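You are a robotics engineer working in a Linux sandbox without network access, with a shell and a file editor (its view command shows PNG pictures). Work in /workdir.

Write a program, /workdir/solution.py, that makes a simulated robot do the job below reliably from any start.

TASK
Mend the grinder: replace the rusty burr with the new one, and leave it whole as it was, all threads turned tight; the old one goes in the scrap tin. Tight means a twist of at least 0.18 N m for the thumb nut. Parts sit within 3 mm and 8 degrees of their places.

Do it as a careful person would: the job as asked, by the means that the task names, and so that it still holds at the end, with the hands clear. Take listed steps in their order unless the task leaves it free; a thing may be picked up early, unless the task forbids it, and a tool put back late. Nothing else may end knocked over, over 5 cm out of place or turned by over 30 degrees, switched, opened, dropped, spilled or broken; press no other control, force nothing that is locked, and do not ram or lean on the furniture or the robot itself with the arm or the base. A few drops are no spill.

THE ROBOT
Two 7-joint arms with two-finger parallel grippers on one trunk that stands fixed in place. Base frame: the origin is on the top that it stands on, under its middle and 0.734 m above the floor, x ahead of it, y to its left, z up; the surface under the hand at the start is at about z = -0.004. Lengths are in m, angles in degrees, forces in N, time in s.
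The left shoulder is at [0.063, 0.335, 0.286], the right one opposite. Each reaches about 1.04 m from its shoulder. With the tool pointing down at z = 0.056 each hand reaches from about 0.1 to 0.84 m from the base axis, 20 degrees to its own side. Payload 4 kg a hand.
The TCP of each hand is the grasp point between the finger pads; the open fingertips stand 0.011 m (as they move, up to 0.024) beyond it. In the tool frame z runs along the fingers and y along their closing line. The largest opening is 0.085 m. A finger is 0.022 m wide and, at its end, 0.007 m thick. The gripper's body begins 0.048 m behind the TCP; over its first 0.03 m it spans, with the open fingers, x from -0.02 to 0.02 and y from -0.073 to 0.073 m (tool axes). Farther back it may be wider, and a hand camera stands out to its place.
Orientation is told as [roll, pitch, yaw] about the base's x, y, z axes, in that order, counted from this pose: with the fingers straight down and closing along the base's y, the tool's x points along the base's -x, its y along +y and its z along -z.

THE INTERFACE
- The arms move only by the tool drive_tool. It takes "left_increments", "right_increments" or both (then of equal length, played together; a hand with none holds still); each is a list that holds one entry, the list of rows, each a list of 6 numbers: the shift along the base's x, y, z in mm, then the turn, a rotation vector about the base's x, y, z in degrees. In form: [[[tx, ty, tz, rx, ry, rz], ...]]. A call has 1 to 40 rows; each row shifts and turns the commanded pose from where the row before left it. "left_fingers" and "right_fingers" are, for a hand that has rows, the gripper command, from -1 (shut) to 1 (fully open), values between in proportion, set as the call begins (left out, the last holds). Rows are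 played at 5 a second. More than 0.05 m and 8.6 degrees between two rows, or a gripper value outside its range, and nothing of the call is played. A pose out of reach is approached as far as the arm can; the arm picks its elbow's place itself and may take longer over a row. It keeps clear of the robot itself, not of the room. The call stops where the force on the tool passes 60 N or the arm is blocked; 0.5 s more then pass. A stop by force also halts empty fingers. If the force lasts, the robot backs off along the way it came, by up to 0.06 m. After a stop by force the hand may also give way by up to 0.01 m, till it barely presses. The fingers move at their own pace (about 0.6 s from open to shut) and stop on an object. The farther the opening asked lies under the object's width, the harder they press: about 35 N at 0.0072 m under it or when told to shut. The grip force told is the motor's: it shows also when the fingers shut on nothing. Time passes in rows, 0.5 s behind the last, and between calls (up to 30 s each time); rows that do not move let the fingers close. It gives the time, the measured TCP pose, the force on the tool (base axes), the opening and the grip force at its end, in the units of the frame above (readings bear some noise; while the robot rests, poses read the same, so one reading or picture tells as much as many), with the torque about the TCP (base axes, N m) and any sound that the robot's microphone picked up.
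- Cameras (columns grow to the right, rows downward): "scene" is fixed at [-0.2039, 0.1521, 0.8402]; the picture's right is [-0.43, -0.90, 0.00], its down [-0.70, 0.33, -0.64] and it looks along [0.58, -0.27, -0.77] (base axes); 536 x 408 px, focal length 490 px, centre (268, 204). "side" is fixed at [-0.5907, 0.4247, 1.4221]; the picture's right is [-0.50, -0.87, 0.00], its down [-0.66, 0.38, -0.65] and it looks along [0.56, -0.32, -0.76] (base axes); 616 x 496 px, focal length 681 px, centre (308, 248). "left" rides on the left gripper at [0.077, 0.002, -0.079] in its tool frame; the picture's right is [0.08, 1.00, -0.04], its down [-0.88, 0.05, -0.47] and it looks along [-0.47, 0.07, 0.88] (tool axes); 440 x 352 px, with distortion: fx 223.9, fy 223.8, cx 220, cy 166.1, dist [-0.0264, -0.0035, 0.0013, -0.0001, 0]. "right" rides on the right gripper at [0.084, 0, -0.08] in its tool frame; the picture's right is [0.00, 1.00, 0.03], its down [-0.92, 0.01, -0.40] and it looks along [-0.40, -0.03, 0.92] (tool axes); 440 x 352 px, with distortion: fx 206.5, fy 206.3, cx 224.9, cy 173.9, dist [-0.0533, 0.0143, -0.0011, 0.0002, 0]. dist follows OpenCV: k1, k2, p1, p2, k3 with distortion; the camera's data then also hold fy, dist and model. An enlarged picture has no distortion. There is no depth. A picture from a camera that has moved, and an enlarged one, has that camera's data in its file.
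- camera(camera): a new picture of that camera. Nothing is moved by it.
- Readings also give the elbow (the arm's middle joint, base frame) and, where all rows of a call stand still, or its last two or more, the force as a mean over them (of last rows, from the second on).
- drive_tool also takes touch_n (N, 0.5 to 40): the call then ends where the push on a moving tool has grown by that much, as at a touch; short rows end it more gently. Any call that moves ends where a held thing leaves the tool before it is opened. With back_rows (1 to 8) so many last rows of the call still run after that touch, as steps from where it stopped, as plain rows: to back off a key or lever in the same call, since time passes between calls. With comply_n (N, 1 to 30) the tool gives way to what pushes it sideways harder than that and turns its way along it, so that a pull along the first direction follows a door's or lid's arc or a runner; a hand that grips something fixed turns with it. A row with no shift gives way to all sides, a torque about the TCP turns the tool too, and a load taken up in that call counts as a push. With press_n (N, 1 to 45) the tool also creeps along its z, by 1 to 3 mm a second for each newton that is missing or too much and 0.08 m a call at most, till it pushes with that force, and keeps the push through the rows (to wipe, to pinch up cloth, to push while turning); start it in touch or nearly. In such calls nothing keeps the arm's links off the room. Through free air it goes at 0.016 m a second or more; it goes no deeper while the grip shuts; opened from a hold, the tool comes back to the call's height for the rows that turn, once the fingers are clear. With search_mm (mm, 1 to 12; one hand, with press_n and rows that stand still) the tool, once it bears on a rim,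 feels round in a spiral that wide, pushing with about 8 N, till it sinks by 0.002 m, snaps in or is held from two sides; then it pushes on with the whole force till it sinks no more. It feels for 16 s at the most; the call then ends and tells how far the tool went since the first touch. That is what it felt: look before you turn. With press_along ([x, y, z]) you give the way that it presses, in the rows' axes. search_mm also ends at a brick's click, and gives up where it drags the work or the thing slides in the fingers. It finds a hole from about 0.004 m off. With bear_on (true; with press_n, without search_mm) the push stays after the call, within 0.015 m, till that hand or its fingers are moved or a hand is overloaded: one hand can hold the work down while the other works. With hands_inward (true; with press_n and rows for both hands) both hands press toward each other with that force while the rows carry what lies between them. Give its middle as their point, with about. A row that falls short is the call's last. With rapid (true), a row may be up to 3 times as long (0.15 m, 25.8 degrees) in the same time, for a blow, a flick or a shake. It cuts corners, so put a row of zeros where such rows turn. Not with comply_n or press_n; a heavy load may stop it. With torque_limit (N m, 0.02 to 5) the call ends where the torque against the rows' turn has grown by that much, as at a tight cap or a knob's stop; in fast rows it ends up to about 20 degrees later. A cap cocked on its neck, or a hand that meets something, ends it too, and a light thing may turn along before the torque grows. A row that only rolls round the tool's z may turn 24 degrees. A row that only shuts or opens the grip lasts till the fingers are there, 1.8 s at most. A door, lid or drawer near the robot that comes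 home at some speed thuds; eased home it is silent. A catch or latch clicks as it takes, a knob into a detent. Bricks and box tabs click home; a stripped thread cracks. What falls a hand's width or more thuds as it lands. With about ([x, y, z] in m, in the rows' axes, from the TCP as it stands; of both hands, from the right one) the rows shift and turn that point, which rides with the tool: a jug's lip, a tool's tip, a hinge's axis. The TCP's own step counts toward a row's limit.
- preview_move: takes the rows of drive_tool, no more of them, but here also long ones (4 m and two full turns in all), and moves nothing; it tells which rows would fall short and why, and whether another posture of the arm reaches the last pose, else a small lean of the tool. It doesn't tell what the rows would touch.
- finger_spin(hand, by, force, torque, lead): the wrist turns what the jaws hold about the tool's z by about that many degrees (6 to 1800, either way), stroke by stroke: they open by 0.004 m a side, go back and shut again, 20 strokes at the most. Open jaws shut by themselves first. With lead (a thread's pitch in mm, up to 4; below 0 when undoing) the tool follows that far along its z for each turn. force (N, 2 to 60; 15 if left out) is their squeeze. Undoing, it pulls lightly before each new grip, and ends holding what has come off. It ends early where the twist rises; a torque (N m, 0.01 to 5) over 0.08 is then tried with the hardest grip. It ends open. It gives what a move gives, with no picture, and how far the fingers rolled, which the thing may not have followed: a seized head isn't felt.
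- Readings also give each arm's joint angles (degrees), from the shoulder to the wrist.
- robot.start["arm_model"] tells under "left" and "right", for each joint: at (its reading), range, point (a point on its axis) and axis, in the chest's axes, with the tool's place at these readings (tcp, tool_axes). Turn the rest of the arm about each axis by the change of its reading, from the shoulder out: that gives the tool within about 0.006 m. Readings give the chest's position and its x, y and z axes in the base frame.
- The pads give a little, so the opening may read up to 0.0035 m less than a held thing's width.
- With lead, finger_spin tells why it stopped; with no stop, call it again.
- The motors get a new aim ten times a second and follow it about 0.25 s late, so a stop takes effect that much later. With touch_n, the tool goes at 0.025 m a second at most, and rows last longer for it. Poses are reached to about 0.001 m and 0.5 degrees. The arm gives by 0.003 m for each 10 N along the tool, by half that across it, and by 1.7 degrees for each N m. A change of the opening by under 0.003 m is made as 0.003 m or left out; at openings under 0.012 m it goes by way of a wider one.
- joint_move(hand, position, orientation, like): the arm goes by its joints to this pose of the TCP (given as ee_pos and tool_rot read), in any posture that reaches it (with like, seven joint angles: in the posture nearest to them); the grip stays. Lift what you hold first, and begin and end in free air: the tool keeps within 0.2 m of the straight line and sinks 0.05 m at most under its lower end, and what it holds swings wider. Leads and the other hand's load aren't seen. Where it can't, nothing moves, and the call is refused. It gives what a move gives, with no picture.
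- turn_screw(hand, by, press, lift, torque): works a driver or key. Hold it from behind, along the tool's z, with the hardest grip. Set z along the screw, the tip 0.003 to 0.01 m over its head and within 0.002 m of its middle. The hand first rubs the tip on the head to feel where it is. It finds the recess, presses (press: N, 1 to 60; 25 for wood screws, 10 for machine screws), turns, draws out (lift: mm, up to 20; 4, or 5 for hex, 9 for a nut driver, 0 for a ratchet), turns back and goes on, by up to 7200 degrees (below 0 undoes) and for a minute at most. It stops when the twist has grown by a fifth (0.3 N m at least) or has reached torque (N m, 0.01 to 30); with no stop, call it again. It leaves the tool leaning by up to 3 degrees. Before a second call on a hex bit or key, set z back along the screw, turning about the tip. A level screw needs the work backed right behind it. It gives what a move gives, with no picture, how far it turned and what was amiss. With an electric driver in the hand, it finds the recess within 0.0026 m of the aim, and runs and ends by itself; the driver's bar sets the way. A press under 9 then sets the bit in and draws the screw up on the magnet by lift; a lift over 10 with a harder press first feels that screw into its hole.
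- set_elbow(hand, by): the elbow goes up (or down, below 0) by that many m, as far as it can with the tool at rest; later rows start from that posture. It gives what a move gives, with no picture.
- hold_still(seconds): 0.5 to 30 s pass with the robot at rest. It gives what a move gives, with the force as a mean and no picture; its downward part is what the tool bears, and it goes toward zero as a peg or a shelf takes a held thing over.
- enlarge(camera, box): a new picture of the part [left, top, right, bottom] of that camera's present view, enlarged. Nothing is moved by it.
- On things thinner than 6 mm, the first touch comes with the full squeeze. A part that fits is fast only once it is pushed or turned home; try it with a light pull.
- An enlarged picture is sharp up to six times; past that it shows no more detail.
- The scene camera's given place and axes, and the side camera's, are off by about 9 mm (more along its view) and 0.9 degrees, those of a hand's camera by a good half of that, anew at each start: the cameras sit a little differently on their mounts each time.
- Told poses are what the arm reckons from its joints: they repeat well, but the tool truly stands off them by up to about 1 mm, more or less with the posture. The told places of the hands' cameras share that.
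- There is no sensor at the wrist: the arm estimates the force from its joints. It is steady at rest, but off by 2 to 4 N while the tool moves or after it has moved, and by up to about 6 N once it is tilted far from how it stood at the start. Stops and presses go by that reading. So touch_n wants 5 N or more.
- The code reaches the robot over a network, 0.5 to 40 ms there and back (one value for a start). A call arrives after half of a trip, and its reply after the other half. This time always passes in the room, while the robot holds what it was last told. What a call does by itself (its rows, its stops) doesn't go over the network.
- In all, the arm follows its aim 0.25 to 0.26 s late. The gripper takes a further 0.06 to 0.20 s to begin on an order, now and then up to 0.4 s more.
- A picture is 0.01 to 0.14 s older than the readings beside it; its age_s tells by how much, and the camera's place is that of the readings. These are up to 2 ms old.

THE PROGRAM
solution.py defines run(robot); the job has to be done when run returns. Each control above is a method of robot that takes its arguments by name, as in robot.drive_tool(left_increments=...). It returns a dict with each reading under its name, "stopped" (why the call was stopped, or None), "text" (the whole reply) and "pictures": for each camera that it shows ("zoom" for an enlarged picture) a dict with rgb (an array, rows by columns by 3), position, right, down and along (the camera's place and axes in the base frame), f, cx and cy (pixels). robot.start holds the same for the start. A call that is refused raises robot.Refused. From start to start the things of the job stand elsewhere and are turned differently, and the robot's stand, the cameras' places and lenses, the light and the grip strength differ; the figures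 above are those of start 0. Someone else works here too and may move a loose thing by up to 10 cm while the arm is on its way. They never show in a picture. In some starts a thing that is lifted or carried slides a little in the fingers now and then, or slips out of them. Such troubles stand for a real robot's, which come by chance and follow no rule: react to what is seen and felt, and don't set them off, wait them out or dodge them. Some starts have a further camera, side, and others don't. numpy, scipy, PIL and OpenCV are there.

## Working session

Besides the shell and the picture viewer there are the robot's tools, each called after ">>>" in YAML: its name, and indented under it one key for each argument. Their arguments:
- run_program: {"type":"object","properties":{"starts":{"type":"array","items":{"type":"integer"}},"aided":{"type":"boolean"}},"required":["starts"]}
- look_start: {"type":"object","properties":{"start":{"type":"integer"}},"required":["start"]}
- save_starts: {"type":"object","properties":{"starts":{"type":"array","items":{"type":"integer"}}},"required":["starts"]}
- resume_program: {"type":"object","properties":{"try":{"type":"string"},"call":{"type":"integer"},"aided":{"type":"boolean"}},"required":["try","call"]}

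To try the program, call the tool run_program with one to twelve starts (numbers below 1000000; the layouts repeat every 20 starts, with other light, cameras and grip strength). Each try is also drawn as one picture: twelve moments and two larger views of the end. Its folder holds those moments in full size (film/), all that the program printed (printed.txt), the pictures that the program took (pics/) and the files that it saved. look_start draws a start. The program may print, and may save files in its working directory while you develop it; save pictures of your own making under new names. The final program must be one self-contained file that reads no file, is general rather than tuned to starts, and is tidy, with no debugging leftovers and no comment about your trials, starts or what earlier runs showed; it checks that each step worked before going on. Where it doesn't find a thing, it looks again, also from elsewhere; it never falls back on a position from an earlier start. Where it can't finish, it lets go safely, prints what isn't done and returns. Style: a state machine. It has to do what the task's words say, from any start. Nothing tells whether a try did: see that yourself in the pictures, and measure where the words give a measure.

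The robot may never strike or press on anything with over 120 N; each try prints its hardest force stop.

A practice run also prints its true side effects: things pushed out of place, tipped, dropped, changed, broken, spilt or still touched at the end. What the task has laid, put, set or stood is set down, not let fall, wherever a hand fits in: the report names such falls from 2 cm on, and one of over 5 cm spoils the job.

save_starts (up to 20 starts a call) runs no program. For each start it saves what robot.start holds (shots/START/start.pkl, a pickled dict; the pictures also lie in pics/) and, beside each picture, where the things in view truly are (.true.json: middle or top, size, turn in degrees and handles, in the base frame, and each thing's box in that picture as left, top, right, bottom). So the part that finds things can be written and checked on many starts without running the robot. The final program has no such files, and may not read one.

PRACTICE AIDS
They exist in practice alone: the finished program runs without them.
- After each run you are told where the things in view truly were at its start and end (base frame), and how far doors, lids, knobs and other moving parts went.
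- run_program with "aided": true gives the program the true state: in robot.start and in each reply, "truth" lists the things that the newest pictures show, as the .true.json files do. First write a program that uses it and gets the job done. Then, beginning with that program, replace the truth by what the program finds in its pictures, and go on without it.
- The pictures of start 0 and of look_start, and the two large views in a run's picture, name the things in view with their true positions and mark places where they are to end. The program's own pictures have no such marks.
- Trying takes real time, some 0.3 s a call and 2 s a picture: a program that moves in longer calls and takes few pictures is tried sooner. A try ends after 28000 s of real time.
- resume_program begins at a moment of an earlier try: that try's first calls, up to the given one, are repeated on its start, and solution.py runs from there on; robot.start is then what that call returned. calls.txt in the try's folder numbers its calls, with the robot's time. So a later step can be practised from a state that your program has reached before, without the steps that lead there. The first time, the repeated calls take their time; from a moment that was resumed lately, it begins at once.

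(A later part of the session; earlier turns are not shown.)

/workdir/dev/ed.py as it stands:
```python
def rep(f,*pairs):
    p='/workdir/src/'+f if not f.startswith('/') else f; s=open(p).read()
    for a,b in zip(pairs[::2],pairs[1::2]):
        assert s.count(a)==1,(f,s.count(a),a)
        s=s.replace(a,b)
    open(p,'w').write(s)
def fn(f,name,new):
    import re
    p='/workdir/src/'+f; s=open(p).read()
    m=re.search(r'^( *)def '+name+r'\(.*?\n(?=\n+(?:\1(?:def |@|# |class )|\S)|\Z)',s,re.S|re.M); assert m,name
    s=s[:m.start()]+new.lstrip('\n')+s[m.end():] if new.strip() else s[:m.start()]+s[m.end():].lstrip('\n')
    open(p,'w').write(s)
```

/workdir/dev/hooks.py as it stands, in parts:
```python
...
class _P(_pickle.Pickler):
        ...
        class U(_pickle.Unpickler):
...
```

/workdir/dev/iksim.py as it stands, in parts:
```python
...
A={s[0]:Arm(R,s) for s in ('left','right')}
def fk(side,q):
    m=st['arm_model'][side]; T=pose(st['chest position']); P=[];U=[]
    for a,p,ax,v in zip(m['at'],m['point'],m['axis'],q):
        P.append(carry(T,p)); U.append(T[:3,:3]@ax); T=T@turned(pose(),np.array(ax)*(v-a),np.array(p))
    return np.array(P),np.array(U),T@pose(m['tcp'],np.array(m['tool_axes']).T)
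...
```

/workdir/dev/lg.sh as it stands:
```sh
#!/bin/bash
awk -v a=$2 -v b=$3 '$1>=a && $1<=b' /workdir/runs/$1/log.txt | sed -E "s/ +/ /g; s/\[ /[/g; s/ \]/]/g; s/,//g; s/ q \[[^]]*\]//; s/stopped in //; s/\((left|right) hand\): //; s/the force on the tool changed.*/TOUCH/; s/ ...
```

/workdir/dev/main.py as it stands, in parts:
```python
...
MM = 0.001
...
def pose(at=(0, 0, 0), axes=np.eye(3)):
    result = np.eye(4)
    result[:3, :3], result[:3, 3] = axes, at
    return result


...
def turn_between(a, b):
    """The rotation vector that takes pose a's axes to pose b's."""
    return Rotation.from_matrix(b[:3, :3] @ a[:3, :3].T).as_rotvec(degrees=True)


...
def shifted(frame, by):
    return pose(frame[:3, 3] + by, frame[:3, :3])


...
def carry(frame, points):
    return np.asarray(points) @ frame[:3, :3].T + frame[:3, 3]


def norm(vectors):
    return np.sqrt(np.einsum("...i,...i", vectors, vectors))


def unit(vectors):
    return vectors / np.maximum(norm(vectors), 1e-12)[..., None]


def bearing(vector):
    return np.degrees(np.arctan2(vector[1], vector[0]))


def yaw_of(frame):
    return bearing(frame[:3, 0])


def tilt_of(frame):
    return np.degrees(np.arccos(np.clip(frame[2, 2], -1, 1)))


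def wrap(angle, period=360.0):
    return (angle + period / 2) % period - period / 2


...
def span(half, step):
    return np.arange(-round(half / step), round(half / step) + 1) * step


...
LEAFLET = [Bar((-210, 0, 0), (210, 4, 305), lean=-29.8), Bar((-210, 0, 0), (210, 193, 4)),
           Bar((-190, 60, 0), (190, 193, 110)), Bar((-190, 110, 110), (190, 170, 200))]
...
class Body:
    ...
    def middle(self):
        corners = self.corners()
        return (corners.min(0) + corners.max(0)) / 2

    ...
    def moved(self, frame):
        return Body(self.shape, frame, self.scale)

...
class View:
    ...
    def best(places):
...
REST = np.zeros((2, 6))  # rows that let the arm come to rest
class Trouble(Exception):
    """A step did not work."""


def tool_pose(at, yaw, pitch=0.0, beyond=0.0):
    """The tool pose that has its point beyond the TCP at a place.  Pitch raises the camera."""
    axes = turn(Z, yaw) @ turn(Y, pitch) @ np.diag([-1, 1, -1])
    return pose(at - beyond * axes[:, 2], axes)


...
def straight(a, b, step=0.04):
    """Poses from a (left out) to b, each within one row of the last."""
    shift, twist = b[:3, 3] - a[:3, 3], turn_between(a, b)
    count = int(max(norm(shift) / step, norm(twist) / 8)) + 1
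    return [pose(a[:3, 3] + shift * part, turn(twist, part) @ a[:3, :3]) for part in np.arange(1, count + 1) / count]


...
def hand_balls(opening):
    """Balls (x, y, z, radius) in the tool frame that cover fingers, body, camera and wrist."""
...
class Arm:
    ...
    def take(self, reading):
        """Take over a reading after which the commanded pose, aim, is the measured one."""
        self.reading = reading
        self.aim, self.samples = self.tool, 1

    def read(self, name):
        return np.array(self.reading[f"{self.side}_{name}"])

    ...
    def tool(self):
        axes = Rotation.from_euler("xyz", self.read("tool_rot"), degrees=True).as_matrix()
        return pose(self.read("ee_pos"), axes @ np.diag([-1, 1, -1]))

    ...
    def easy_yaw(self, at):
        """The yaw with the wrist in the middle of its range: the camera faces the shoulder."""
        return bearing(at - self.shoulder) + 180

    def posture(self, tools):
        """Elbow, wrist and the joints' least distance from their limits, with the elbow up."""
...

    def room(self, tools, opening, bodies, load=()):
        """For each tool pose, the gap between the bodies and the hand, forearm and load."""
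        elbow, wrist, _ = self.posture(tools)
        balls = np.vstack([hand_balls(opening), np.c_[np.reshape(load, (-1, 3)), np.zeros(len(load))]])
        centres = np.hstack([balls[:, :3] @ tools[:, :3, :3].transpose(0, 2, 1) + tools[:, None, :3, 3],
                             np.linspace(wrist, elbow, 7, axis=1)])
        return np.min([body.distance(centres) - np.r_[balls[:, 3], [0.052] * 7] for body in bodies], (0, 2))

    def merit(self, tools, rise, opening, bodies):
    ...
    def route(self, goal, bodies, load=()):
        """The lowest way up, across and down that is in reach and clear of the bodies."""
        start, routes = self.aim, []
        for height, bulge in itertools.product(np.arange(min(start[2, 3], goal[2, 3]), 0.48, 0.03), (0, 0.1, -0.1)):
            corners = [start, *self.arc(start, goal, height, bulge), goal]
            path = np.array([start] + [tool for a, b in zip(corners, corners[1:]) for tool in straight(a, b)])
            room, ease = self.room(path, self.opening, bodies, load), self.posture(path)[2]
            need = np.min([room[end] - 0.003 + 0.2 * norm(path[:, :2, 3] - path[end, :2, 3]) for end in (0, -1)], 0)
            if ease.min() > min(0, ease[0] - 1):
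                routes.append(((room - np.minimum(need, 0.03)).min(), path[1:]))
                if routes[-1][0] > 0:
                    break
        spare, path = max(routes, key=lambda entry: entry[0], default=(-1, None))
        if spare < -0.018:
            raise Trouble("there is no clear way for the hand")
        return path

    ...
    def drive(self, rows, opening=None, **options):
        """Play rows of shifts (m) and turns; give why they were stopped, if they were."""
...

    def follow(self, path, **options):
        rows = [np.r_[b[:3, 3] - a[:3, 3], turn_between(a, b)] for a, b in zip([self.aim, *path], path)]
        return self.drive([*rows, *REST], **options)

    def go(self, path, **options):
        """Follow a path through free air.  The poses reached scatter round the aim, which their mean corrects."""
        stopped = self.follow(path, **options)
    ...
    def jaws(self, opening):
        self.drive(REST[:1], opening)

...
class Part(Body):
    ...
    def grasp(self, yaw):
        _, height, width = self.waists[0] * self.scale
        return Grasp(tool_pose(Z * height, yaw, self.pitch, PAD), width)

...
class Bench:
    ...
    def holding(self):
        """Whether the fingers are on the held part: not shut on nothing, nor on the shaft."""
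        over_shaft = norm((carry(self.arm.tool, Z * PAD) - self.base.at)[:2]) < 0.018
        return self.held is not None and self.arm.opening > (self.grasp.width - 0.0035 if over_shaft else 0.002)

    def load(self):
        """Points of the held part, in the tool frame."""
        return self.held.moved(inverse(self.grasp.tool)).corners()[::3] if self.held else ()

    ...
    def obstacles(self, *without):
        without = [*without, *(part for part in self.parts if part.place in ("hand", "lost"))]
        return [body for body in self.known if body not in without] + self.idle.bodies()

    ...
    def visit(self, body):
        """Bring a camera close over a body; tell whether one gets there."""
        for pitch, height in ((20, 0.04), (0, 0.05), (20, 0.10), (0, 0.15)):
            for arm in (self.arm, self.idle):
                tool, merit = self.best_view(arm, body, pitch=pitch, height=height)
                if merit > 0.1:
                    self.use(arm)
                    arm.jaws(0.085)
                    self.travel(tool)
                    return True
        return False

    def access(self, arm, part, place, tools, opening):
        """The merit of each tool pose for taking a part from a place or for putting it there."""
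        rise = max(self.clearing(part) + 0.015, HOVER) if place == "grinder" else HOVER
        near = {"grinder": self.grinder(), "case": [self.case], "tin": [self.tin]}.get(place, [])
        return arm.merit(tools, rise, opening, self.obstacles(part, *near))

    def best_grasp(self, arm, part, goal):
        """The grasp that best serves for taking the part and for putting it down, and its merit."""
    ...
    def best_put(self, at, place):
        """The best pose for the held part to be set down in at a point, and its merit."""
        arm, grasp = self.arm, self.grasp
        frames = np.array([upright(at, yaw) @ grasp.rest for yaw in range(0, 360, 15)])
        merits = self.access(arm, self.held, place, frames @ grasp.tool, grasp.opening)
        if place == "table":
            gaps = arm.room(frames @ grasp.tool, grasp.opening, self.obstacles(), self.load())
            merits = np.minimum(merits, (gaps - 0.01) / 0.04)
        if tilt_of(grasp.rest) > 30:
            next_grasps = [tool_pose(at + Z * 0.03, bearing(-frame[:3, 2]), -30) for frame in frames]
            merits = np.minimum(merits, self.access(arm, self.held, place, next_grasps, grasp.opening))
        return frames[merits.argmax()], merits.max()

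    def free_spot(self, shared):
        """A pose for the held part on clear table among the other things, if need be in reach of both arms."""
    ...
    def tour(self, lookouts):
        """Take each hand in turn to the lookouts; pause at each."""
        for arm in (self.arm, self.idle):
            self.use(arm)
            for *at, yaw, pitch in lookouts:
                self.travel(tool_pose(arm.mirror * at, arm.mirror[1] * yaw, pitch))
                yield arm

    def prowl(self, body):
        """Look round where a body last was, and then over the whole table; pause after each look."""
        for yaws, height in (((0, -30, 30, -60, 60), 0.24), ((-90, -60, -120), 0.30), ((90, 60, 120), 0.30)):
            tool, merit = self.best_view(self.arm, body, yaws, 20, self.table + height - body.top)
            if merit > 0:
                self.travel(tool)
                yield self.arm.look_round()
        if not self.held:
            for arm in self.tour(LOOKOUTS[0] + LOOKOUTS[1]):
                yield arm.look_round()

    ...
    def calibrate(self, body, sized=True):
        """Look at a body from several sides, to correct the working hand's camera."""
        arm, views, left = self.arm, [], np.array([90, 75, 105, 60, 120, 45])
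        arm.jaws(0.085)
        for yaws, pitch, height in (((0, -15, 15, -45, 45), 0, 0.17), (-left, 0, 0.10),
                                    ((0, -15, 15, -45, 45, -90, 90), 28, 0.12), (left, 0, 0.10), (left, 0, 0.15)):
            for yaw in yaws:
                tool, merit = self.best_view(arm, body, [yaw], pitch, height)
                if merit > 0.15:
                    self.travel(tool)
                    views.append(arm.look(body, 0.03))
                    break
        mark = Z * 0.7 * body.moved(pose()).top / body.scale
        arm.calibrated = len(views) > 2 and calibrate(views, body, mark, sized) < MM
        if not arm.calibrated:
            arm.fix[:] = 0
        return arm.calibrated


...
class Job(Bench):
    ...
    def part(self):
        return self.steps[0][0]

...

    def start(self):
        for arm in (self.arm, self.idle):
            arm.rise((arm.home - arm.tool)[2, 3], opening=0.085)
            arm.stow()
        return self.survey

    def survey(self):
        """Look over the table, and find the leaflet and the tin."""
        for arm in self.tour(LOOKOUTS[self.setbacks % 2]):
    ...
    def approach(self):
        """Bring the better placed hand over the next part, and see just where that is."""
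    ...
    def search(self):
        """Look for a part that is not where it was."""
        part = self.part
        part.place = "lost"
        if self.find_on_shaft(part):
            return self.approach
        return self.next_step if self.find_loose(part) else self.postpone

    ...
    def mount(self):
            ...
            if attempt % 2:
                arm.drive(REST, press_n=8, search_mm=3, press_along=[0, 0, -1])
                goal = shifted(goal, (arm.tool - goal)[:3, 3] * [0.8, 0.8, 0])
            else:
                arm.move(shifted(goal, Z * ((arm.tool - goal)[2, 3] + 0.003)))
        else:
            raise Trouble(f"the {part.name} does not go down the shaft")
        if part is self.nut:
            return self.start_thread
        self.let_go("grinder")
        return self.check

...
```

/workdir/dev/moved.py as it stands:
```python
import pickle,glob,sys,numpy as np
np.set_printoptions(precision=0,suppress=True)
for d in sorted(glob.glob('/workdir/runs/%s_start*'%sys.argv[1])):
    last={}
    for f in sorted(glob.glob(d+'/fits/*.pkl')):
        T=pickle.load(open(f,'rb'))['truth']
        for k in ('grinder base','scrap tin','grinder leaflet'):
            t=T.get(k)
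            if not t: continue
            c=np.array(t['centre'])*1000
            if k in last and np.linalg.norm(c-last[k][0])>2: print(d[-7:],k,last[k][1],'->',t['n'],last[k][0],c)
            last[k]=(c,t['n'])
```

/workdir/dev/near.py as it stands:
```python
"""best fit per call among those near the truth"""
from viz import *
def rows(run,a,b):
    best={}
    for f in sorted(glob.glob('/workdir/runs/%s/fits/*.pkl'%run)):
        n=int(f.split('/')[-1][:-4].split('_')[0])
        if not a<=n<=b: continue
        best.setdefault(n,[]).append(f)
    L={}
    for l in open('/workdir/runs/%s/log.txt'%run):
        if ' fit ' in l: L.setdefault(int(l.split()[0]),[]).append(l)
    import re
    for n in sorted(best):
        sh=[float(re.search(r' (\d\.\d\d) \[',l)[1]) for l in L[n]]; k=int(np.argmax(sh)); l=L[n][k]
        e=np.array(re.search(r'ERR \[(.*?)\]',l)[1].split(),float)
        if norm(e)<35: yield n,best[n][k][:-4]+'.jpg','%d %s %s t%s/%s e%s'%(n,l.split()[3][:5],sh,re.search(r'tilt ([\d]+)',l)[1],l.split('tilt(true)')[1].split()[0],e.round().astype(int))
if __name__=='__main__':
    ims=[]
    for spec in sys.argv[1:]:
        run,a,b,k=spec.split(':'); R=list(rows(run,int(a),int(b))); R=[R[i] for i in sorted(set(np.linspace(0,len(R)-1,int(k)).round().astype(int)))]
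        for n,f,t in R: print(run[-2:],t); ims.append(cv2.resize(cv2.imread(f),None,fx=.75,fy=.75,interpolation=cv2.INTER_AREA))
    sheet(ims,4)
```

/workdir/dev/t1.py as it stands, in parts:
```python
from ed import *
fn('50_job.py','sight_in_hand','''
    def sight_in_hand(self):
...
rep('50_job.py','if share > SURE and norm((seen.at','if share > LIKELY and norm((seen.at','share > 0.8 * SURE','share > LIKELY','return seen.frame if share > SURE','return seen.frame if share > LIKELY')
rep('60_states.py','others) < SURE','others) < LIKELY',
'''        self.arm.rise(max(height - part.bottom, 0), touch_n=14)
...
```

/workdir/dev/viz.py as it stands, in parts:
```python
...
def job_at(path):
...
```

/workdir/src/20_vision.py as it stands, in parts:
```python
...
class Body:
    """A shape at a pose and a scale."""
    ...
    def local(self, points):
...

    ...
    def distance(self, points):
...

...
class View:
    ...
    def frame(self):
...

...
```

```bash
cd /workdir && bash dev/lg.sh 023_start14 123 141 170 | awk '!/ fit / || / 0\.[4-9][0-9] /' | head -40; grep -E ' fit ' runs/023_start14/log.txt | awk '$1>=191 && $1<=228' | grep -E ' 0\.[5-9][0-9] ' | sed -E 's/ +/ /g' | cut -c1-170
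```

```text
123 268  r 1 {f: -1.0} [396.7 23.2 81.9] [-57.1 2.8 -119.9] F [-1.7 -0.5 2.8] Mz -0.33 w 0.0 26.8 
123 268 TROUBLE set_down Trouble(TEST DROP) [(set_down 1413) (_travel2 1658)]
123 268 STATE recover crank right cpu 24
124 269  r 2 [396.7 23.2 82.] [-57.1 2.8 -119.9] F [-2.2 -0.7 2.5] Mz -0.34 w 0.0 27.6 
125 271  r 1 {f: -0.19} [396.7 23.2 82.] [-57.1 2.8 -119.9] F [-1.6 -0.5 1.7] Mz -0.3 w 34.7 0.0 
126 273  r 8 [397. 22.9 202.2] [-57.1 2.8 -119.9] F [-1.7 2.4 1.1] Mz -0.08 w 34.7 0.1 
126 273 STATE approach crank right cpu 24
126 273 STATE search crank right cpu 24
127 278  r 26 [406.6 65.3 236.9] [0.0 20.1 168.6] F [0.6 0.9 0.3] Mz -0.09 w 34.7 0.1 
130 278 fit recognise grinder crank 0.46 [344.5 4.5 -3.3] yaw 69.2 tilt 1.5 ERR [1.1 -0.6 2.9] yaw 0 tilt(true) 74
130 278 fit recognise grinder crank 0.47 [309.4 39.6 8.1] yaw 89.2 tilt 80.9 ERR [-32.1 36.8 1.1] yaw 20 tilt(true) 74
130 278 fit recognise grinder crank 0.42 [355.5 -0. 5.5] yaw 68.6 tilt 75.0 ERR [-0.8 -0.2 1.7] yaw -0 tilt(true) 74
130 278 fit recognise grinder crank 0.46 [309.4 40. 8.3] yaw 89.4 tilt 84.7 ERR [-32.2 37.2 0.1] yaw 20 tilt(true) 74
130 278 fit recognise grinder crank 0.43 [363.7 -1.1 7.8] yaw 74.6 tilt 87.7 ERR [2.6 -1.2 -0.4] yaw 6 tilt(true) 74
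131 278 fit recognise grinder crank 0.51 [435.7 225.3 10.] yaw -88.4 tilt 75.3 ERR [65.2 143.6 5.5] yaw -157 tilt(true) 74
131 278 fit recognise grinder crank 0.54 [438. 146. 10.4] yaw 91.7 tilt 75.6 ERR [65.2 142.8 6.2] yaw 23 tilt(true) 74
131 278 fit recognise grinder crank 0.48 [428.6 165.3 12.2] yaw 89.4 tilt 91.6 ERR [87.1 162.5 2.1] yaw 20 tilt(true) 74
131 278 fit recognise grinder crank 0.40 [425.8 234.7 11.6] yaw -82.4 tilt 90.6 ERR [88.9 155.6 2.7] yaw -151 tilt(true) 74
132 278 fit recognise grinder crank 0.58 [436.6 234.3 11.5] yaw -88.1 tilt 85.4 ERR [65.8 152.5 4.2] yaw -157 tilt(true) 74
132 278 fit recognise grinder crank 0.56 [438. 149.9 10.6] yaw 91.8 tilt 76.0 ERR [65.1 146.7 5.7] yaw 23 tilt(true) 74
132 278 fit recognise grinder crank 0.50 [428.6 168.5 11.8] yaw 89.5 tilt 91.8 ERR [87.1 165.7 2.3] yaw 20 tilt(true) 74
132 278 fit recognise grinder crank 0.47 [425.8 234. 12.6] yaw -82.1 tilt 90.5 ERR [89.1 155.1 3.1] yaw -151 tilt(true) 74
133 278 fit recognise grinder crank 0.48 [649.4 -14.5 8.3] yaw 106.2 tilt 90.1 ERR [295.9 -14.5 -1.] yaw 37 tilt(true) 74
134 294  r 1 {f: 1.0} [406.6 65.3 236.9] [-0.1 20.1 168.6] F [0.5 1.0 0.2] Mz -0.09 w 85.1 0.0 
135 297  r 11 [424.2 194.3 64.7] [-0.1 20.1 175.2] F [0.9 3.0 0.0] Mz -0.24 w 85.1 0.0 
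136 297 fit recognise grinder crank 0.46 [430. 161.6 0.6] yaw 92.3 tilt 2.5 ERR [72. 158.9 6.8] yaw 23 tilt(true) 74
136 297 fit recognise grinder crank 0.69 [439.3 229.3 11.1] yaw -88.2 tilt 78.9 ERR [68.8 147.5 5.7] yaw -157 tilt(true) 74
136 297 fit recognise grinder crank 0.42 [442. 175.4 10.3] yaw 97.2 tilt 75.9 ERR [65.5 170.6 4.8] yaw 28 tilt(true) 74
136 297 fit recognise grinder crank 0.60 [438. 231.2 13.3] yaw -88.3 tilt 95.1 ERR [67.1 149.4 3.3] yaw -157 tilt(true) 74
136 297 fit recognise grinder crank 0.40 [441. 175.5 12.3] yaw 97.3 tilt 91.4 ERR [64.1 170.6 2.9] yaw 28 tilt(true) 74
136 297 STATE approach crank right cpu 42
137 303  r 1 {f: -0.15} [424.2 194.2 64.7] [-0.1 20.1 175.2] F [0.8 3.0 0.1] Mz -0.24 w 36.3 0.0 
138 305  r 8 [414.3 150.2 84.2] [0.0 35.0 -178.3] F [0.5 2.5 -1.3] Mz -0.13 w 36.3 0.0 
139 305 STATE search crank right cpu 44
140 309  r 11 [427.4 189.7 237.] [0.1 20.3 -155.3] F [-1.0 0.1 1.0] Mz -0.16 w 36.3 0.1 
195 457 fit recognise grinder crank 0.62 [439.9 153.4 12.6] yaw 91.9 tilt 93.5 ERR [ 66.6 150.3 2.6] yaw 23 tilt(true) 74
198 457 fit recognise grinder crank 0.61 [437.3 231.8 12.2] yaw -88.1 tilt 93.5 ERR [ 66.6 150. 2. ] yaw -157 tilt(true) 74
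198 457 fit recognise grinder crank 0.60 [439.9 153.7 12.2] yaw 91.9 tilt 93.5 ERR [ 66.6 150.5 2.3] yaw 23 tilt(true) 74
202 480 fit recognise grinder crank 0.51 [439.8 151.9 11.6] yaw 91.8 tilt 72.3 ERR [ 67.2 148.8 6.5] yaw 23 tilt(true) 74
206 489 fit recognise grinder crank 0.54 [320.5 211.6 6.2] yaw -91.8 tilt 70.3 ERR [-51.9 130.7 2.2] yaw -161 tilt(true) 74
207 489 fit recognise grinder crank 0.52 [438.2 229.8 11.4] yaw -88.2 tilt 87.0 ERR [ 67.4 148. 3.2] yaw -157 tilt(true) 74
207 489 fit recognise grinder crank 0.58 [439.8 155.8 12.3] yaw 91.9 tilt 93.2 ERR [ 66.5 152.6 2.4] yaw 23 tilt(true) 74
208 489 fit recognise grinder crank 0.58 [437. 238.5 12.6] yaw -88.0 tilt 93.3 ERR [ 66.4 156.6 2.7] yaw -157 tilt(true) 74
208 489 fit recognise grinder crank 0.56 [439.6 163.6 12.1] yaw 92.0 tilt 93.3 ERR [ 66.2 160.4 2.1] yaw 23 tilt(true) 74
209 489 fit recognise grinder crank 0.54 [349.6 -0.4 -2. ] yaw 69.1 tilt 1.5 ERR [ 6.9 -5.3 3.2] yaw 0 tilt(true) 74
209 489 fit recognise grinder crank 0.76 [357.3 0.2 8.4] yaw 69.2 tilt 80.9 ERR [0.4 0.3 1.7] yaw 0 tilt(true) 74
209 489 fit recognise grinder crank 0.60 [384.2 70. 7.8] yaw -110.7 tilt 86.0 ERR [-0.7 -3.5 -0.3] yaw -180 tilt(true) 74
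209 489 fit recognise grinder crank 0.77 [357.6 -0.7 8. ] yaw 69.4 tilt 86.2 ERR [ 0.4 -0.5 -0.1] yaw 0 tilt(true) 74
212 509 fit recognise grinder crank 0.53 [346.6 1.3 -5.4] yaw 67.3 tilt 3.8 ERR [ 5.1 -5.4 2.7] yaw -2 tilt(true) 74
212 509 fit recognise grinder crank 0.68 [355. -1.3 7.5] yaw 68.4 tilt 73.5 ERR [-0.9 -1.4 2.4] yaw -1 tilt(true) 74
212 509 fit recognise grinder crank 0.61 [380.9 62.8 7.1] yaw -111.1 tilt 79.8 ERR [ -4.1 -10.5 0.8] yaw 180 tilt(true) 74
212 509 fit recognise grinder crank 0.69 [355.8 -1. 5.9] yaw 68.5 tilt 80.6 ERR [-0.7 -1. 0.1] yaw -0 tilt(true) 74
216 520 fit sight grinder crank 0.74 [357.3 -0.9 7.2] yaw 69.3 tilt 86.8 ERR [ 0.1 -0.8 -0.1] yaw 0 tilt(true) 74
224 532 fit sight grinder crank 0.73 [357.4 -0.5 7.6] yaw 69.3 tilt 86.7 ERR [ 0.2 -0.4 0.6] yaw 0 tilt(true) 74
```

```bash
cd /workdir && python tools/mont.py /tmp/m.png 3 0.8 runs/023_start14/fits/{130_2,136_1,216}.jpg $(cd dev; python - <<'E'
from near import *
R=list(rows('023_start13',185,230)); print(R[0][1], R[len(R)//2][1], R[-1][1])
E
)
```

```text
(no output)
```

View /tmp/m.png

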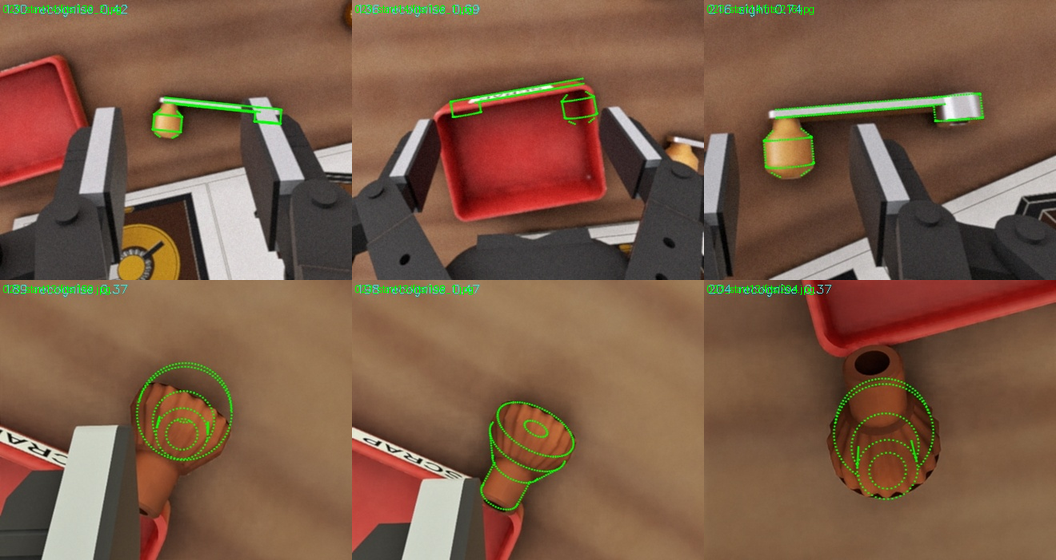

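```bash
cd /workdir && bash dev/lg.sh 023_start14 214 233 150 | grep -v STATE | head -20; bash dev/lg.sh 023_start14 266 297 140 | grep -v STATE | head -40
```

```text
214 518 . set_e r 0 {by: 0.2} [366.7 40.6 63.1] [0.0 20.0 155.9] F [1.3 0.9 2.0] Mz -0.09 w 36.3 0.1 [right hand out of reach approached as far as the
215 520  r 6 [362.7 79.7 81.6] [-0.1 28.0 158.4] F [1.5 -0.2 0.1] Mz -0.14 w 36.3 0.1 
216 520 fit sight grinder crank 0.74 [357.3 -0.9 7.2] yaw 69.3 tilt 86.8 ERR [0.1 -0.8 -0.1] yaw 0 tilt(true) 74
217 522  r 3 [361.1 80.3 81.1] [0.0 34.3 159.2] F [0.4 0.6 0.2] Mz -0.04 w 36.3 0.1 
218 524  r 4 {touch_n: 9} [362.4 81.4 45.7] [-0.4 34.3 158.8] F [0.6 1.6 -1.1] Mz -0.18 w 36.3 0.0 [the right wrist leant on something up to 22 N "row
218 524 TROUBLE grip Trouble(the fingers met something on their way to the crank) [(grip 1358)]
219 525  r 2 [361.8 80.6 45.7] [-0.5 34.3 158.8] F [0.6 1.8 -1.2] Mz -0.19 w 36.3 0.1 
220 526  r 1 {f: -0.15} [361.9 80.6 45.6] [-0.5 34.3 158.7] F [0.5 1.9 -1.2] Mz -0.19 w 36.3 0.0 
221 528  r 9 [361.8 80.2 165.6] [-0.4 34.3 158.8] F [1.1 1.8 -1.1] Mz -0.26 w 36.3 0.1 
222 530  r 1 {f: -0.15} [361.7 80.2 165.6] [-0.4 34.3 158.8] F [1.1 1.8 -1.2] Mz -0.27 w 36.3 0.1 
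223 532  r 8 [363. 79. 80.7] [0.2 27.8 159.8] F [0.9 2.6 2.8] Mz -0.19 w 36.3 0.0 
224 532 fit sight grinder crank 0.73 [357.4 -0.5 7.6] yaw 69.3 tilt 86.7 ERR [0.2 -0.4 0.6] yaw 0 tilt(true) 74
225 534  r 3 [362.9 79. 80.8] [-0.3 28.0 159.5] F [0.7 2.7 2.2] Mz -0.18 w 36.3 0.0 
226 537  r 4 {touch_n: 9} [363. 79.9 26.8] [-0.5 27.7 159.3] F [0.2 2.3 2.1] Mz -0.14 w 36.3 0.1 
227 538  r 1 {f: -1.0} [363. 79.9 26.9] [-0.4 27.7 159.4] F [0.2 2.2 2.5] Mz -0.15 w 21.6 34.2 
228 540  r 5 {touch_n: 10} [363.1 80.1 66.4] [-0.6 27.7 159.3] F [1.3 1.9 -0.8] Mz -0.22 w 21.6 33.5 
229 544  r 15 [534.1 -108.7 75.7] [-0.4 -34.9 114.6] F [1.2 -0.3 1.5] Mz 0.02 w 21.6 33.7 
230 544 fit sight_in_hand grinder crank 0.65 [461.6 -136.3 45.1] yaw 24.7 tilt 25.4 ERR [0.7 -0.1 -1.3] yaw -2 tilt(true) 11
230 544 fit sight_in_hand grinder crank 0.67 [461.7 -135.6 46.8] yaw 24.9 tilt 10.2 ERR [2.3 -2.6 1.5] yaw -2 tilt(true) 11
231 547  r 4 {touch_n: 9} [534. -109.8 44.4] [-0.7 -36.0 113.4] F [-0.6 0.0 1.0] Mz 0.01 w 21.6 33.4 
266 627  r 11 [434.2 45.6 93.4] [0.0 6.8 -148.8] F [-1.6 0.1 -0.6] Mz -0.23 w 63.3 0.0 
267 627 fit sight brass hopper 0.74 [428.1 41.7 19.] yaw 119.9 tilt 71.7 ERR [-0.2 -0.2 0.2] yaw 154 tilt(true) 72
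268 628  r 3 [434. 45.9 93.] [-0.9 6.8 -148.8] F [-0.5 0.0 -0.3] Mz -0.06 w 63.3 0.0 
269 632  r 4 {touch_n: 9} [435.2 45.1 37.6] [-0.9 6.7 -148.8] F [0.1 2.7 1.6] Mz -0.04 w 63.3 0.0 
270 633  r 1 {f: -1.0} [434.5 44.9 37.7] [-1.0 6.6 -148.8] F [0.5 2.8 1.0] Mz -0.01 w 48.1 34.0 
271 636  r 5 {touch_n: 10} [434.8 45. 78.9] [-1.0 6.5 -148.8] F [0.8 1.8 -1.8] Mz -0.21 w 48.1 34.1 
272 642  r 22 [395.8 -9.6 100.7] [-2.7 49.9 93.3] F [0.7 1.6 -2.9] Mz -0.23 w 48.1 33.6 [the right forearm leant on something up to 68 N har
272 642 TROUBLE set_down Trouble(row 20 the arm was blocked (forearm on something outside); the commanded pose is now the measured one) [(se
273 643  r 2 [395.9 -9.8 100.7] [-2.7 49.9 93.2] F [0.7 1.6 -3.0] Mz -0.23 w 48.1 33.8 [hardest press of base trunk or arm so far: 67 N stop
274 644  r 3 {touch_n: 10} [395.9 -9.8 100.7] [-2.7 49.9 93.2] F [0.6 1.6 -2.9] Mz -0.22 w 48.1 34.1 [hardest press of base trunk or arm so 
275 647 . set_e r 0 {by: 0.2} [396.1 -9.9 100.8] [-2.7 49.9 93.2] F [0.9 0.2 -3.1] Mz -0.09 w 48.1 33.8 [right hand out of reach approached 
276 649  r 6 [395.6 -26.1 69.5] [-0.1 54.3 91.3] F [1.5 0.9 -2.0] Mz -0.16 w 48.1 33.6 [hardest press of base trunk or arm so far: 67 N stop
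277 649 fit sight_in_hand brass hopper 0.75 [395.9 -33.9 51.2] yaw -2.2 tilt 26.2 ERR [0.4 -0.1 0.2] yaw 124 tilt(true) 26
277 649 fit sight_in_hand brass hopper 0.75 [395.9 -33.9 51.3] yaw -2.5 tilt 26.2 ERR [0.4 -0. 0.2] yaw 123 tilt(true) 26
278 652  r 4 {touch_n: 9} [396.9 -25.7 44.4] [0.5 55.8 91.1] F [0.1 0.7 0.3] Mz -0.01 w 48.1 33.7 [hardest press of base trunk or arm so far
278 652 TROUBLE set_down Trouble(the hopper did not come down on the table) [(set_down 1418)]
279 653  r 2 [397. -25.7 45.4] [0.5 55.8 91.1] F [0.1 0.6 0.3] Mz -0.02 w 48.1 33.8 [hardest press of base trunk or arm so far: 67 N stops s
280 655  r 4 {touch_n: 10} [397. -26.1 64.8] [0.5 55.8 91.1] F [0.9 0.6 -1.5] Mz -0.16 w 48.1 33.6 [hardest press of base trunk or arm so fa
281 657  r 5 [396.5 -26. 70.3] [0.5 56.6 91.0] F [1.5 -0.1 -1.3] Mz -0.3 w 48.1 33.6 [hardest press of base trunk or arm so far: 67 N stops 
282 657 fit sight_in_hand brass hopper 0.73 [396.5 -34.5 52.8] yaw -3.4 tilt 23.8 ERR [-0. -0.3 -0.6] yaw 123 tilt(true) 24
282 657 fit sight_in_hand brass hopper 0.73 [396.5 -34.5 52.8] yaw -3.4 tilt 23.8 ERR [-0. -0.3 -0.6] yaw 123 tilt(true) 24
283 660  r 4 {touch_n: 9} [397.4 -25.4 37.4] [0.4 56.0 91.1] F [1.4 1.5 1.4] Mz -0.08 w 48.1 34.1 [hardest press of base trunk or arm so far
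283 660 TROUBLE set_down Trouble(the hopper did not come down on the table) [(set_down 1418)]
284 662  r 2 [397.3 -25.6 37.8] [0.3 56.1 91.1] F [0.5 1.3 0.5] Mz -0.08 w 48.1 33.6 [hardest press of base trunk or arm so far: 67 N stops 
285 664  r 4 {touch_n: 10} [397.7 -26.1 64.6] [0.2 56.1 91.1] F [0.9 1.0 -2.3] Mz -0.15 w 48.1 34.1 [hardest press of base trunk or arm so f
286 666  r 5 [396.1 -26.7 69.9] [-0.3 56.4 90.7] F [1.5 1.6 -2.7] Mz -0.25 w 48.1 33.8 [hardest press of base trunk or arm so far: 67 N stop
287 666 fit sight_in_hand brass hopper 0.76 [396.3 -35.3 52.4] yaw -3.0 tilt 24.1 ERR [-0.4 -0.2 -0.1] yaw 123 tilt(true) 24
287 666 fit sight_in_hand brass hopper 0.76 [396.3 -35.3 52.4] yaw -3.0 tilt 24.1 ERR [-0.4 -0.2 -0.1] yaw 123 tilt(true) 24
288 669  r 4 {touch_n: 9} [396.9 -26.4 37.9] [0.3 56.3 91.0] F [3.1 1.8 2.0] Mz -0.19 w 48.1 33.8 [hardest press of base trunk or arm so far
289 670  r 16 {touch_n: 6} [396.6 -26.5 37.1] [0.4 56.2 91.1] F [1.0 1.3 -0.7] Mz -0.12 w 48.1 33.7 [hardest press of base trunk or arm so f
289 670 TROUBLE set_down Trouble(the hopper did not come down on the table) [(set_down 1418)]
290 671  r 2 [396.6 -26.5 37.2] [0.1 56.5 90.8] F [1.0 1.5 -1.1] Mz -0.17 w 48.1 34.2 [hardest press of base trunk or arm so far: 67 N stops
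291 673  r 4 {touch_n: 10} [396.9 -26.6 64.6] [0.1 56.5 90.8] F [-0.4 0.9 -2.5] Mz -0.05 w 48.1 34.4 [hardest press of base trunk or arm so 
292 675  r 5 [396. -26. 68.9] [-0.4 56.8 90.4] F [0.2 1.1 -1.6] Mz -0.12 w 48.1 33.8 [hardest press of base trunk or arm so far: 67 N stops 
293 675 fit sight_in_hand brass hopper 0.74 [395.7 -34.8 51.4] yaw -3.1 tilt 23.7 ERR [-0.1 -0.4 0.] yaw 123 tilt(true) 24
293 675 fit sight_in_hand brass hopper 0.74 [395.7 -34.8 51.4] yaw -3.1 tilt 23.7 ERR [-0.1 -0.4 0.] yaw 123 tilt(true) 24
294 678  r 4 {touch_n: 9} [397. -26.6 36.5] [-0.4 56.8 90.4] F [1.9 1.5 0.8] Mz -0.19 w 48.1 33.8 [hardest press of base trunk or arm so far
295 680  r 16 {touch_n: 6} [397.1 -26. 33.] [0.3 56.5 90.8] F [0.4 1.6 1.3] Mz -0.19 w 48.1 33.9 [hardest press of base trunk or arm so far:
296 681  r 1 {f: 0.49} [396.8 -25.8 33.1] [0.0 56.8 90.5] F [0.4 1.1 2.9] Mz 0.02 w 63.7 0.0 [hardest press of base trunk or arm so far: 67 
297 683  r 6 [396.5 -26.8 88.1] [-0.3 56.7 90.3] F [0.7 0.5 0.2] Mz -0.24 w 63.7 0.1 [hardest press of base trunk or arm so far: 67 N stops 
```

```bash
cd /workdir/dev && ls ../runs/023_start14/state | grep -E '^(21|27)' | tr '\n' ' '; python - <<'E'
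from iksim import *
j=job_at('../runs/023_start14/state/216_grip.pkl'); L=[b for b in j.known if b.shape is LEAFLET][0]
T=pickle.load(open('../runs/023_start14/fits/216.pkl','rb'))['truth']['grinder leaflet']; print(T)
print('est',L.at,yaw_of(L.frame),carry(L.frame,[0,.0965,.133]))
import re
for n in (218,226,272,278,289,295):
    l=[l for l in open('../runs/023_start14/log.txt') if l.startswith('%d '%n) and 'drive' in l][0]
    q=np.array(re.search(r' q \[([-\d ]+)\]',l)[1].split(),float); P,U,tool=fk('right',q)
    e,w,_=j.arm.posture(tool[None])
    print(n,'room %.3f'%j.arm.room(tool[None],.036,[L])[0],'wrist',L.local(P[5]),'axis6',U[5]@L.frame[:3,:3],'dist along forearm',L.distance(np.linspace(P[5],P[3],6))*1000,'elbow off %.3f'%norm(e[0]-P[3]))
E
```

```text
212_approach.pkl 216_grip.pkl 218_recover.pkl 270_lift.pkl 271_set_down.pkl 272_recover.pkl 273_lift.pkl 274_set_down.pkl 278_recover.pkl 279_lift.pkl {'name': 'grinder leaflet', 'centre': [0.217, 0.014, 0.13], 'size': [0.42, 0.193, 0.265], 'yaw': 88.0, 'tilt': 0, 'foot_top_z': [-0.003, 0.262], 'n': 216}
est [ 0.31  0.01 -0.01] 89.00000000000001 [0.22 0.01 0.13]
218 room 0.008 wrist [0.13 0.12 0.32] axis6 [ 0.05  0.83 -0.55] dist along forearm [ 59.88  96.99 146.5  199.37 253.51 308.25] elbow off 0.116
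226 room 0.021 wrist [0.12 0.09 0.31] axis6 [ 0.18  0.87 -0.46] dist along forearm [ 79.79 101.09 143.3  193.17 246.08 300.44] elbow off 0.098
272 room 0.084 wrist [ 0.22 -0.04  0.31] axis6 [ 0.55  0.38 -0.74] dist along forearm [194.32 150.01 106.95  77.72  82.04 115.42] elbow off 0.221
278 room 0.063 wrist [ 0.23 -0.08  0.24] axis6 [ 0.37  0.74 -0.56] dist along forearm [186.49 163.43 147.55 128.67 121.35 134.88] elbow off 0.089
289 room 0.049 wrist [ 0.23 -0.07  0.22] axis6 [ 0.35  0.75 -0.57] dist along forearm [170.27 149.81 130.75 114.8  105.22 119.67] elbow off 0.092
295 room 0.049 wrist [ 0.23 -0.07  0.21] axis6 [ 0.35  0.74 -0.57] dist along forearm [169.78 149.97 128.29 112.68 100.38 112.65] elbow off 0.094
```

```bash
cd /workdir && ls runs/023_start14/film | head -20; python tools/mont.py /tmp/m.png 2 0.8 $(ls runs/023_start14/film/*.png | sed -n '6p;7p')
```

```text
00_0s.png
01_51s.png
02_104s.png
03_153s.png
04_217s.png
05_305s.png
06_383s.png
07_534s.png
08_744s.png
09_926s.png
10_1090s.png
11_1216s.png
```

View /tmp/m.png

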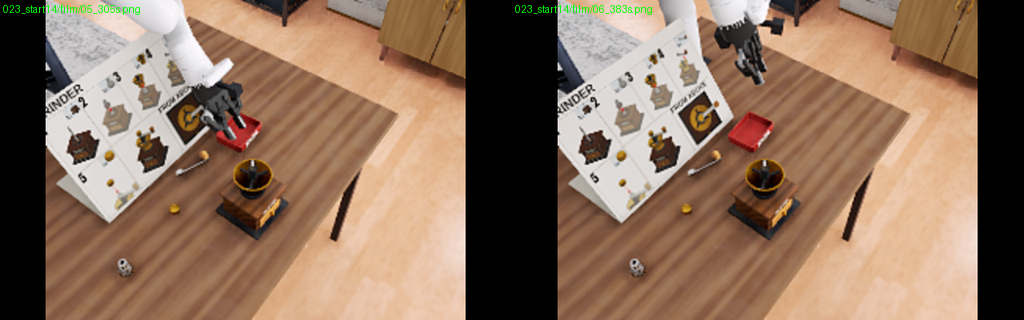

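```bash
cd /workdir/dev && python moved.py 023 | head; cat > close.py <<'E'
from iksim import *
out=[]
for d in sorted(glob.glob('/workdir/runs/02[1-9]_start*')):
    fs=sorted(glob.glob(d+'/state/*approach.pkl'))
    if not fs: continue
    j=job_at(fs[0]); L=[b for b in j.known if b.shape is LEAFLET]
    if not L: print(d,'no leaflet'); continue
    L=Body(LEAFLET[:1],L[0].frame); best=[]
    for l in open(d+'/log.txt'):
        m=re.search(r'\. (drive|joint|set_e) (\w) .* q \[([-\d ]+)\]',l)
        if not m: continue
        P,U,tool=fk(A[m[2]].side,np.array(m[3].split(),float))
        best.append([L.distance(np.linspace(P[5],P[6],6)).min(),L.distance(P[5]),L.distance(np.linspace(P[5],P[3],12)[2:]).min(),L.distance(np.linspace(P[1],P[3],12)).min()])
        if 'leant' in l: print('   LEANT',l.split()[0],np.array(best[-1])*1000,re.search(r'the \w+ \w+ leant.*?N',l)[0])
    print(d[-11:],np.min(best,0)*1000)
E
python close.py
```

```text
start12 grinder leaflet 121 -> 132 [489. -87. 131.] [537. -75. 131.]
start14 grinder leaflet 216 -> 224 [217.  14. 130.] [215.  15. 130.]
start14 scrap tin 267 -> 277 [398. 197.  11.] [412. 199.  11.]
start14 grinder leaflet 267 -> 277 [214.  15. 130.] [274.  30. 130.]
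start14 grinder leaflet 282 -> 287 [272.  30. 130.] [269.  30. 130.]
start14 grinder leaflet 293 -> 298 [268.  30. 130.] [259.  31. 130.]
start14 grinder leaflet 328 -> 331 [259.  31. 130.] [241.  39. 130.]
/021_start0 [128.3  183.06 220.14 279.69]
/021_start1 [144.65 228.81 262.29 324.67]
/021_start2 [124.62 204.65 214.01 121.04]
/021_start3 [172.9  253.29 209.18  94.03]
/021_start4 [244.65 343.25 273.13 122.03]
/021_start5 [167.64 228.61 250.46 348.88]
/workdir/runs/021_start6 no leaflet
/021_start7 [131.6  133.67 133.25 112.81]
022_start10 [121.25 178.63  84.47 133.29]
022_start11 [ 83.42  94.42 145.91 306.98]
/022_start8 [128.47 180.74 212.58  99.31]
/022_start9 [143.52 186.91 205.18 174.1 ]
   LEANT 123 [ 16.13  16.13  56.34 251.51] the left forearm leant on something, up to 11 N
023_start12 [ 16.13  16.13  56.34 166.79]
023_start13 [ 72.55 115.66 128.87 274.24]
   LEANT 218 [ 54.75  59.88  92.85 145.02] the right wrist leant on something, up to 22 N
   LEANT 272 [161.52 194.38  75.59 101.56] the right forearm leant on something, up to 68 N
023_start14 [54.75 59.88 75.59 77.43]
023_start15 [205.17 205.17 168.78 186.41]
```

```bash
cd /workdir/dev && cp -r ../src ../src_v2 && cp main.py main_v2.py && python - <<'E'
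from ed import rep, fn
fn('30_arm.py','posture','''
    def posture(self, tools, sway=0.0):
        """Elbow, wrist and the joints' least distance from their limits, with the elbow swayed so far from up."""
        upper, fore, hand = self.links
        ahead, along = tools[:, :3, 0], tools[:, :3, 2]
        wrist = tools[:, :3, 3] - hand * along
        far, out = norm(wrist - self.shoulder), unit(wrist - self.shoulder)
        cosine = np.clip((upper ** 2 + far ** 2 - fore ** 2) / (2 * upper * far), -1, 1)[:, None]
        up = Rotation.from_rotvec(out * sway, degrees=True).apply(unit(Z - out * out[:, 2:]))
        elbow = self.shoulder + upper * (cosine * out + np.sqrt(1 - cosine ** 2) * up)
        forearm = unit(wrist - elbow)
        fold = np.degrees(np.arccos(np.clip((far ** 2 - upper ** 2 - fore ** 2) / (2 * upper * fore), -1, 1)))
        bend = np.degrees(np.arccos((forearm * along).sum(1)))
        roll = bearing([(forearm * ahead).sum(1), (forearm * tools[:, :3, 1]).sum(1)])
        return elbow, wrist, np.min([fold - 15, 141 - fold, bend - 10, 114 - bend, (175 - abs(roll)) / 2,
                                     165 - abs(bearing(out.T)), (far * norm(out[:, :2]) - 0.15) / (3 * MM)], 0)

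    def elbow_room(self, tools, bodies, sway):
        """For each tool pose, the gap between the bodies and the arm, from the wrist back."""
        elbow, wrist, _ = self.posture(tools, sway)
        centres = np.vstack([np.linspace(wrist, elbow, 8), np.linspace(elbow, self.shoulder, 8)[1:-2]])
        return np.min([body.distance(centres) for body in bodies], (0, 1)) - 0.064
''')
fn('30_arm.py','room','''
    def room(self, tools, opening, bodies, load=()):
        """For each tool pose, the gap between the bodies and the hand, its load and the arm."""
        balls = np.vstack([hand_balls(opening), np.c_[np.reshape(load, (-1, 3)), np.zeros(len(load))]])
        centres = balls[:, :3] @ tools[:, :3, :3].transpose(0, 2, 1) + tools[:, None, :3, 3]
        gaps = np.min([body.distance(centres) - balls[:, 3] for body in bodies], (0, 2))
        return np.min([gaps, *(self.elbow_room(tools, bodies, sway) for sway in (-25, 25))], 0)
''')
fn('30_arm.py','follow','''
    def follow(self, path, **options):
        path = [self.aim, *straight(self.aim, path[0]), *path[1:]]
        rows = [np.r_[b[:3, 3] - a[:3, 3], turn_between(a, b)] for a, b in zip(path, path[1:])]
        return self.drive([*rows, *REST], **options)
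''')
fn('30_arm.py','stow','''
    def raise_elbow(self, sag):
        """Put the elbow up again if it has sunk by more than that."""
        if self.posture(self.tool[None])[0][0, 2] - self.read("elbow")[2] > sag:
            self.take(self.robot.set_elbow(hand=self.side, by=0.2))

    def travel(self, goal, bodies, load):
        """Go to a pose.  The elbow sways on the way: where that matters, stop often to put it up."""
        path = self.route(goal, bodies, load)
        free = all(min(self.posture(path, sway)[2].min(), self.elbow_room(path, bodies, sway).min()) > 0
                   for sway in span(75, 15))
        for leg in np.array_split(path, 1 if free else len(path) // 6 + 1):
            self.raise_elbow(0.12 if free else 0.035)
            self.go(leg)

    def stow(self):
        """Go home by the joints, into a posture with each of them near its middle."""
        at = self.home[:3, 3]
        self.take(self.robot.joint_move(
            hand=self.side, position=at.tolist(), orientation=[0, 0, float(wrap(self.easy_yaw(at)))],
            like=[float(self.swing * bearing(at - self.shoulder)), 0, 0, 87, 0, 93, 0]))
''')
rep('30_arm.py','''    """A step did not work."""
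''','''    """A step did not work."""


class NoWay(Trouble):
    """A hand cannot get to a pose; it has not moved."""
''','raise Trouble("there is no clear way','raise NoWay("there is no clear way')
fn('50_job.py','travel','''
    def park(self):
        """Take the working arm up and out to its own side, and unwind it."""
        arm = self.arm
        arm.follow(straight(arm.aim, shifted(arm.aim, Z * (arm.home - arm.aim)[2, 3]), 0.015))
        try:
            arm.stow()
        except self.robot.Refused:
            arm.follow(arm.route(arm.home, self.obstacles(), self.load()))
            arm.stow()

    def travel(self, goal):
        if self.arm.read("joint angles")[5] < 0:  # the wrist has bent over backward
            self.park()
        self.arm.travel(goal, self.obstacles(), self.load())

    def reach(self, goal):
        """Travel to a pose if there is a way; tell whether there is."""
        with contextlib.suppress(NoWay):
            self.travel(goal)
            return True
        return False
''')
rep('50_job.py','''                    arm.jaws(0.085)
                    self.travel(tool)
                    return True
''','''                    arm.jaws(0.085)
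                    if self.reach(tool):
                        return True
''','''                self.travel(tool_pose(arm.mirror * at, arm.mirror[1] * yaw, pitch))
                yield arm
''','''                if self.reach(tool_pose(arm.mirror * at, arm.mirror[1] * yaw, pitch)):
                    yield arm
''','''yaws, 20, self.table + height - body.top)
            if merit > 0:
                self.travel(tool)
''','''yaws, 5, self.table + height - body.top)
            if merit > 0 and self.reach(tool):
''','''                if merit > 0.15:
                    self.travel(tool)
''','''                if merit > 0.15 and self.reach(tool):
''','''            next_grasps = [tool_pose(at + Z * 0.03, bearing(-frame[:3, 2]), -30) for frame in frames]
            merits = np.minimum(merits, self.access(arm, self.held, place, next_grasps, grasp.opening))
''','''            next_grasps = [[tool_pose(at + Z * 0.04, bearing(way * frame[:3, 2]), pitch) for frame in frames]
                           for way, pitch in ((-1, -30), (1, 50))]
            regrasp = np.max([self.access(arm, self.held, place, tools, grasp.opening) for tools in next_grasps], 0)
            merits = np.minimum(merits, np.maximum(regrasp, 0.1 * merits))
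''')
fn('60_states.py','start','''
    def start(self):
        for _ in range(2):
            self.arm, self.idle = self.idle, self.arm
            self.arm.jaws(0.085)
            self.park()
        return self.survey
''')
rep('60_states.py','''            return self.survey
        if self.holding():''','''            return self.start
        if self.holding():''')
E
python build.py; python - <<'E'
from viz import *
import main_v2 as old, time
def oj(path):
    class U(pickle.Unpickler):
        def persistent_load(s,k): return None if k=='robot' else getattr(old,k)
    return U(open(path,'rb')).load()
for d in sorted(glob.glob('/workdir/runs/02[12]_start*')):
    o=[]
    for f in sorted(glob.glob(d+'/state/*approach.pkl'))[:9]:
        j,k=job_at(f),oj(f)
        if j.part.place=='lost': continue
        a,b=[max(x.best_grasp(arm,x.part,x.goal)[1] for arm in (x.arm,x.idle)) for x in (j,k)]
        o.append('%.2f'%a+('(%.2f)'%b if abs(a-b)>.08 else ''))
    print(d[-8:],*o)
j=job_at('/workdir/runs/023_start15/state/127_set_down.pkl'); print(tilt_of(j.grasp.rest)); f=j.free_spot(False); print(f[:3,3], j.best_put(np.r_[f[:2,3],j.table],'table')[1])
E
```

```text
Traceback (most recent call last):
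  File "<stdin>", line 12, in <module>
  File "<stdin>", line 12, in <genexpr>
  File "/workdir/dev/main.py", line 1046, in best_grasp
    grasps = [part.grasp(yaw) for yaw in part.yaws]
              ~~~~~~~~~~^^^^^
  File "/workdir/dev/main.py", line 844, in grasp
    _, height, width = self.waists[0] * self.scale
                       ^^^^^^^^^^^
AttributeError: 'Part' object has no attribute 'waists'
```

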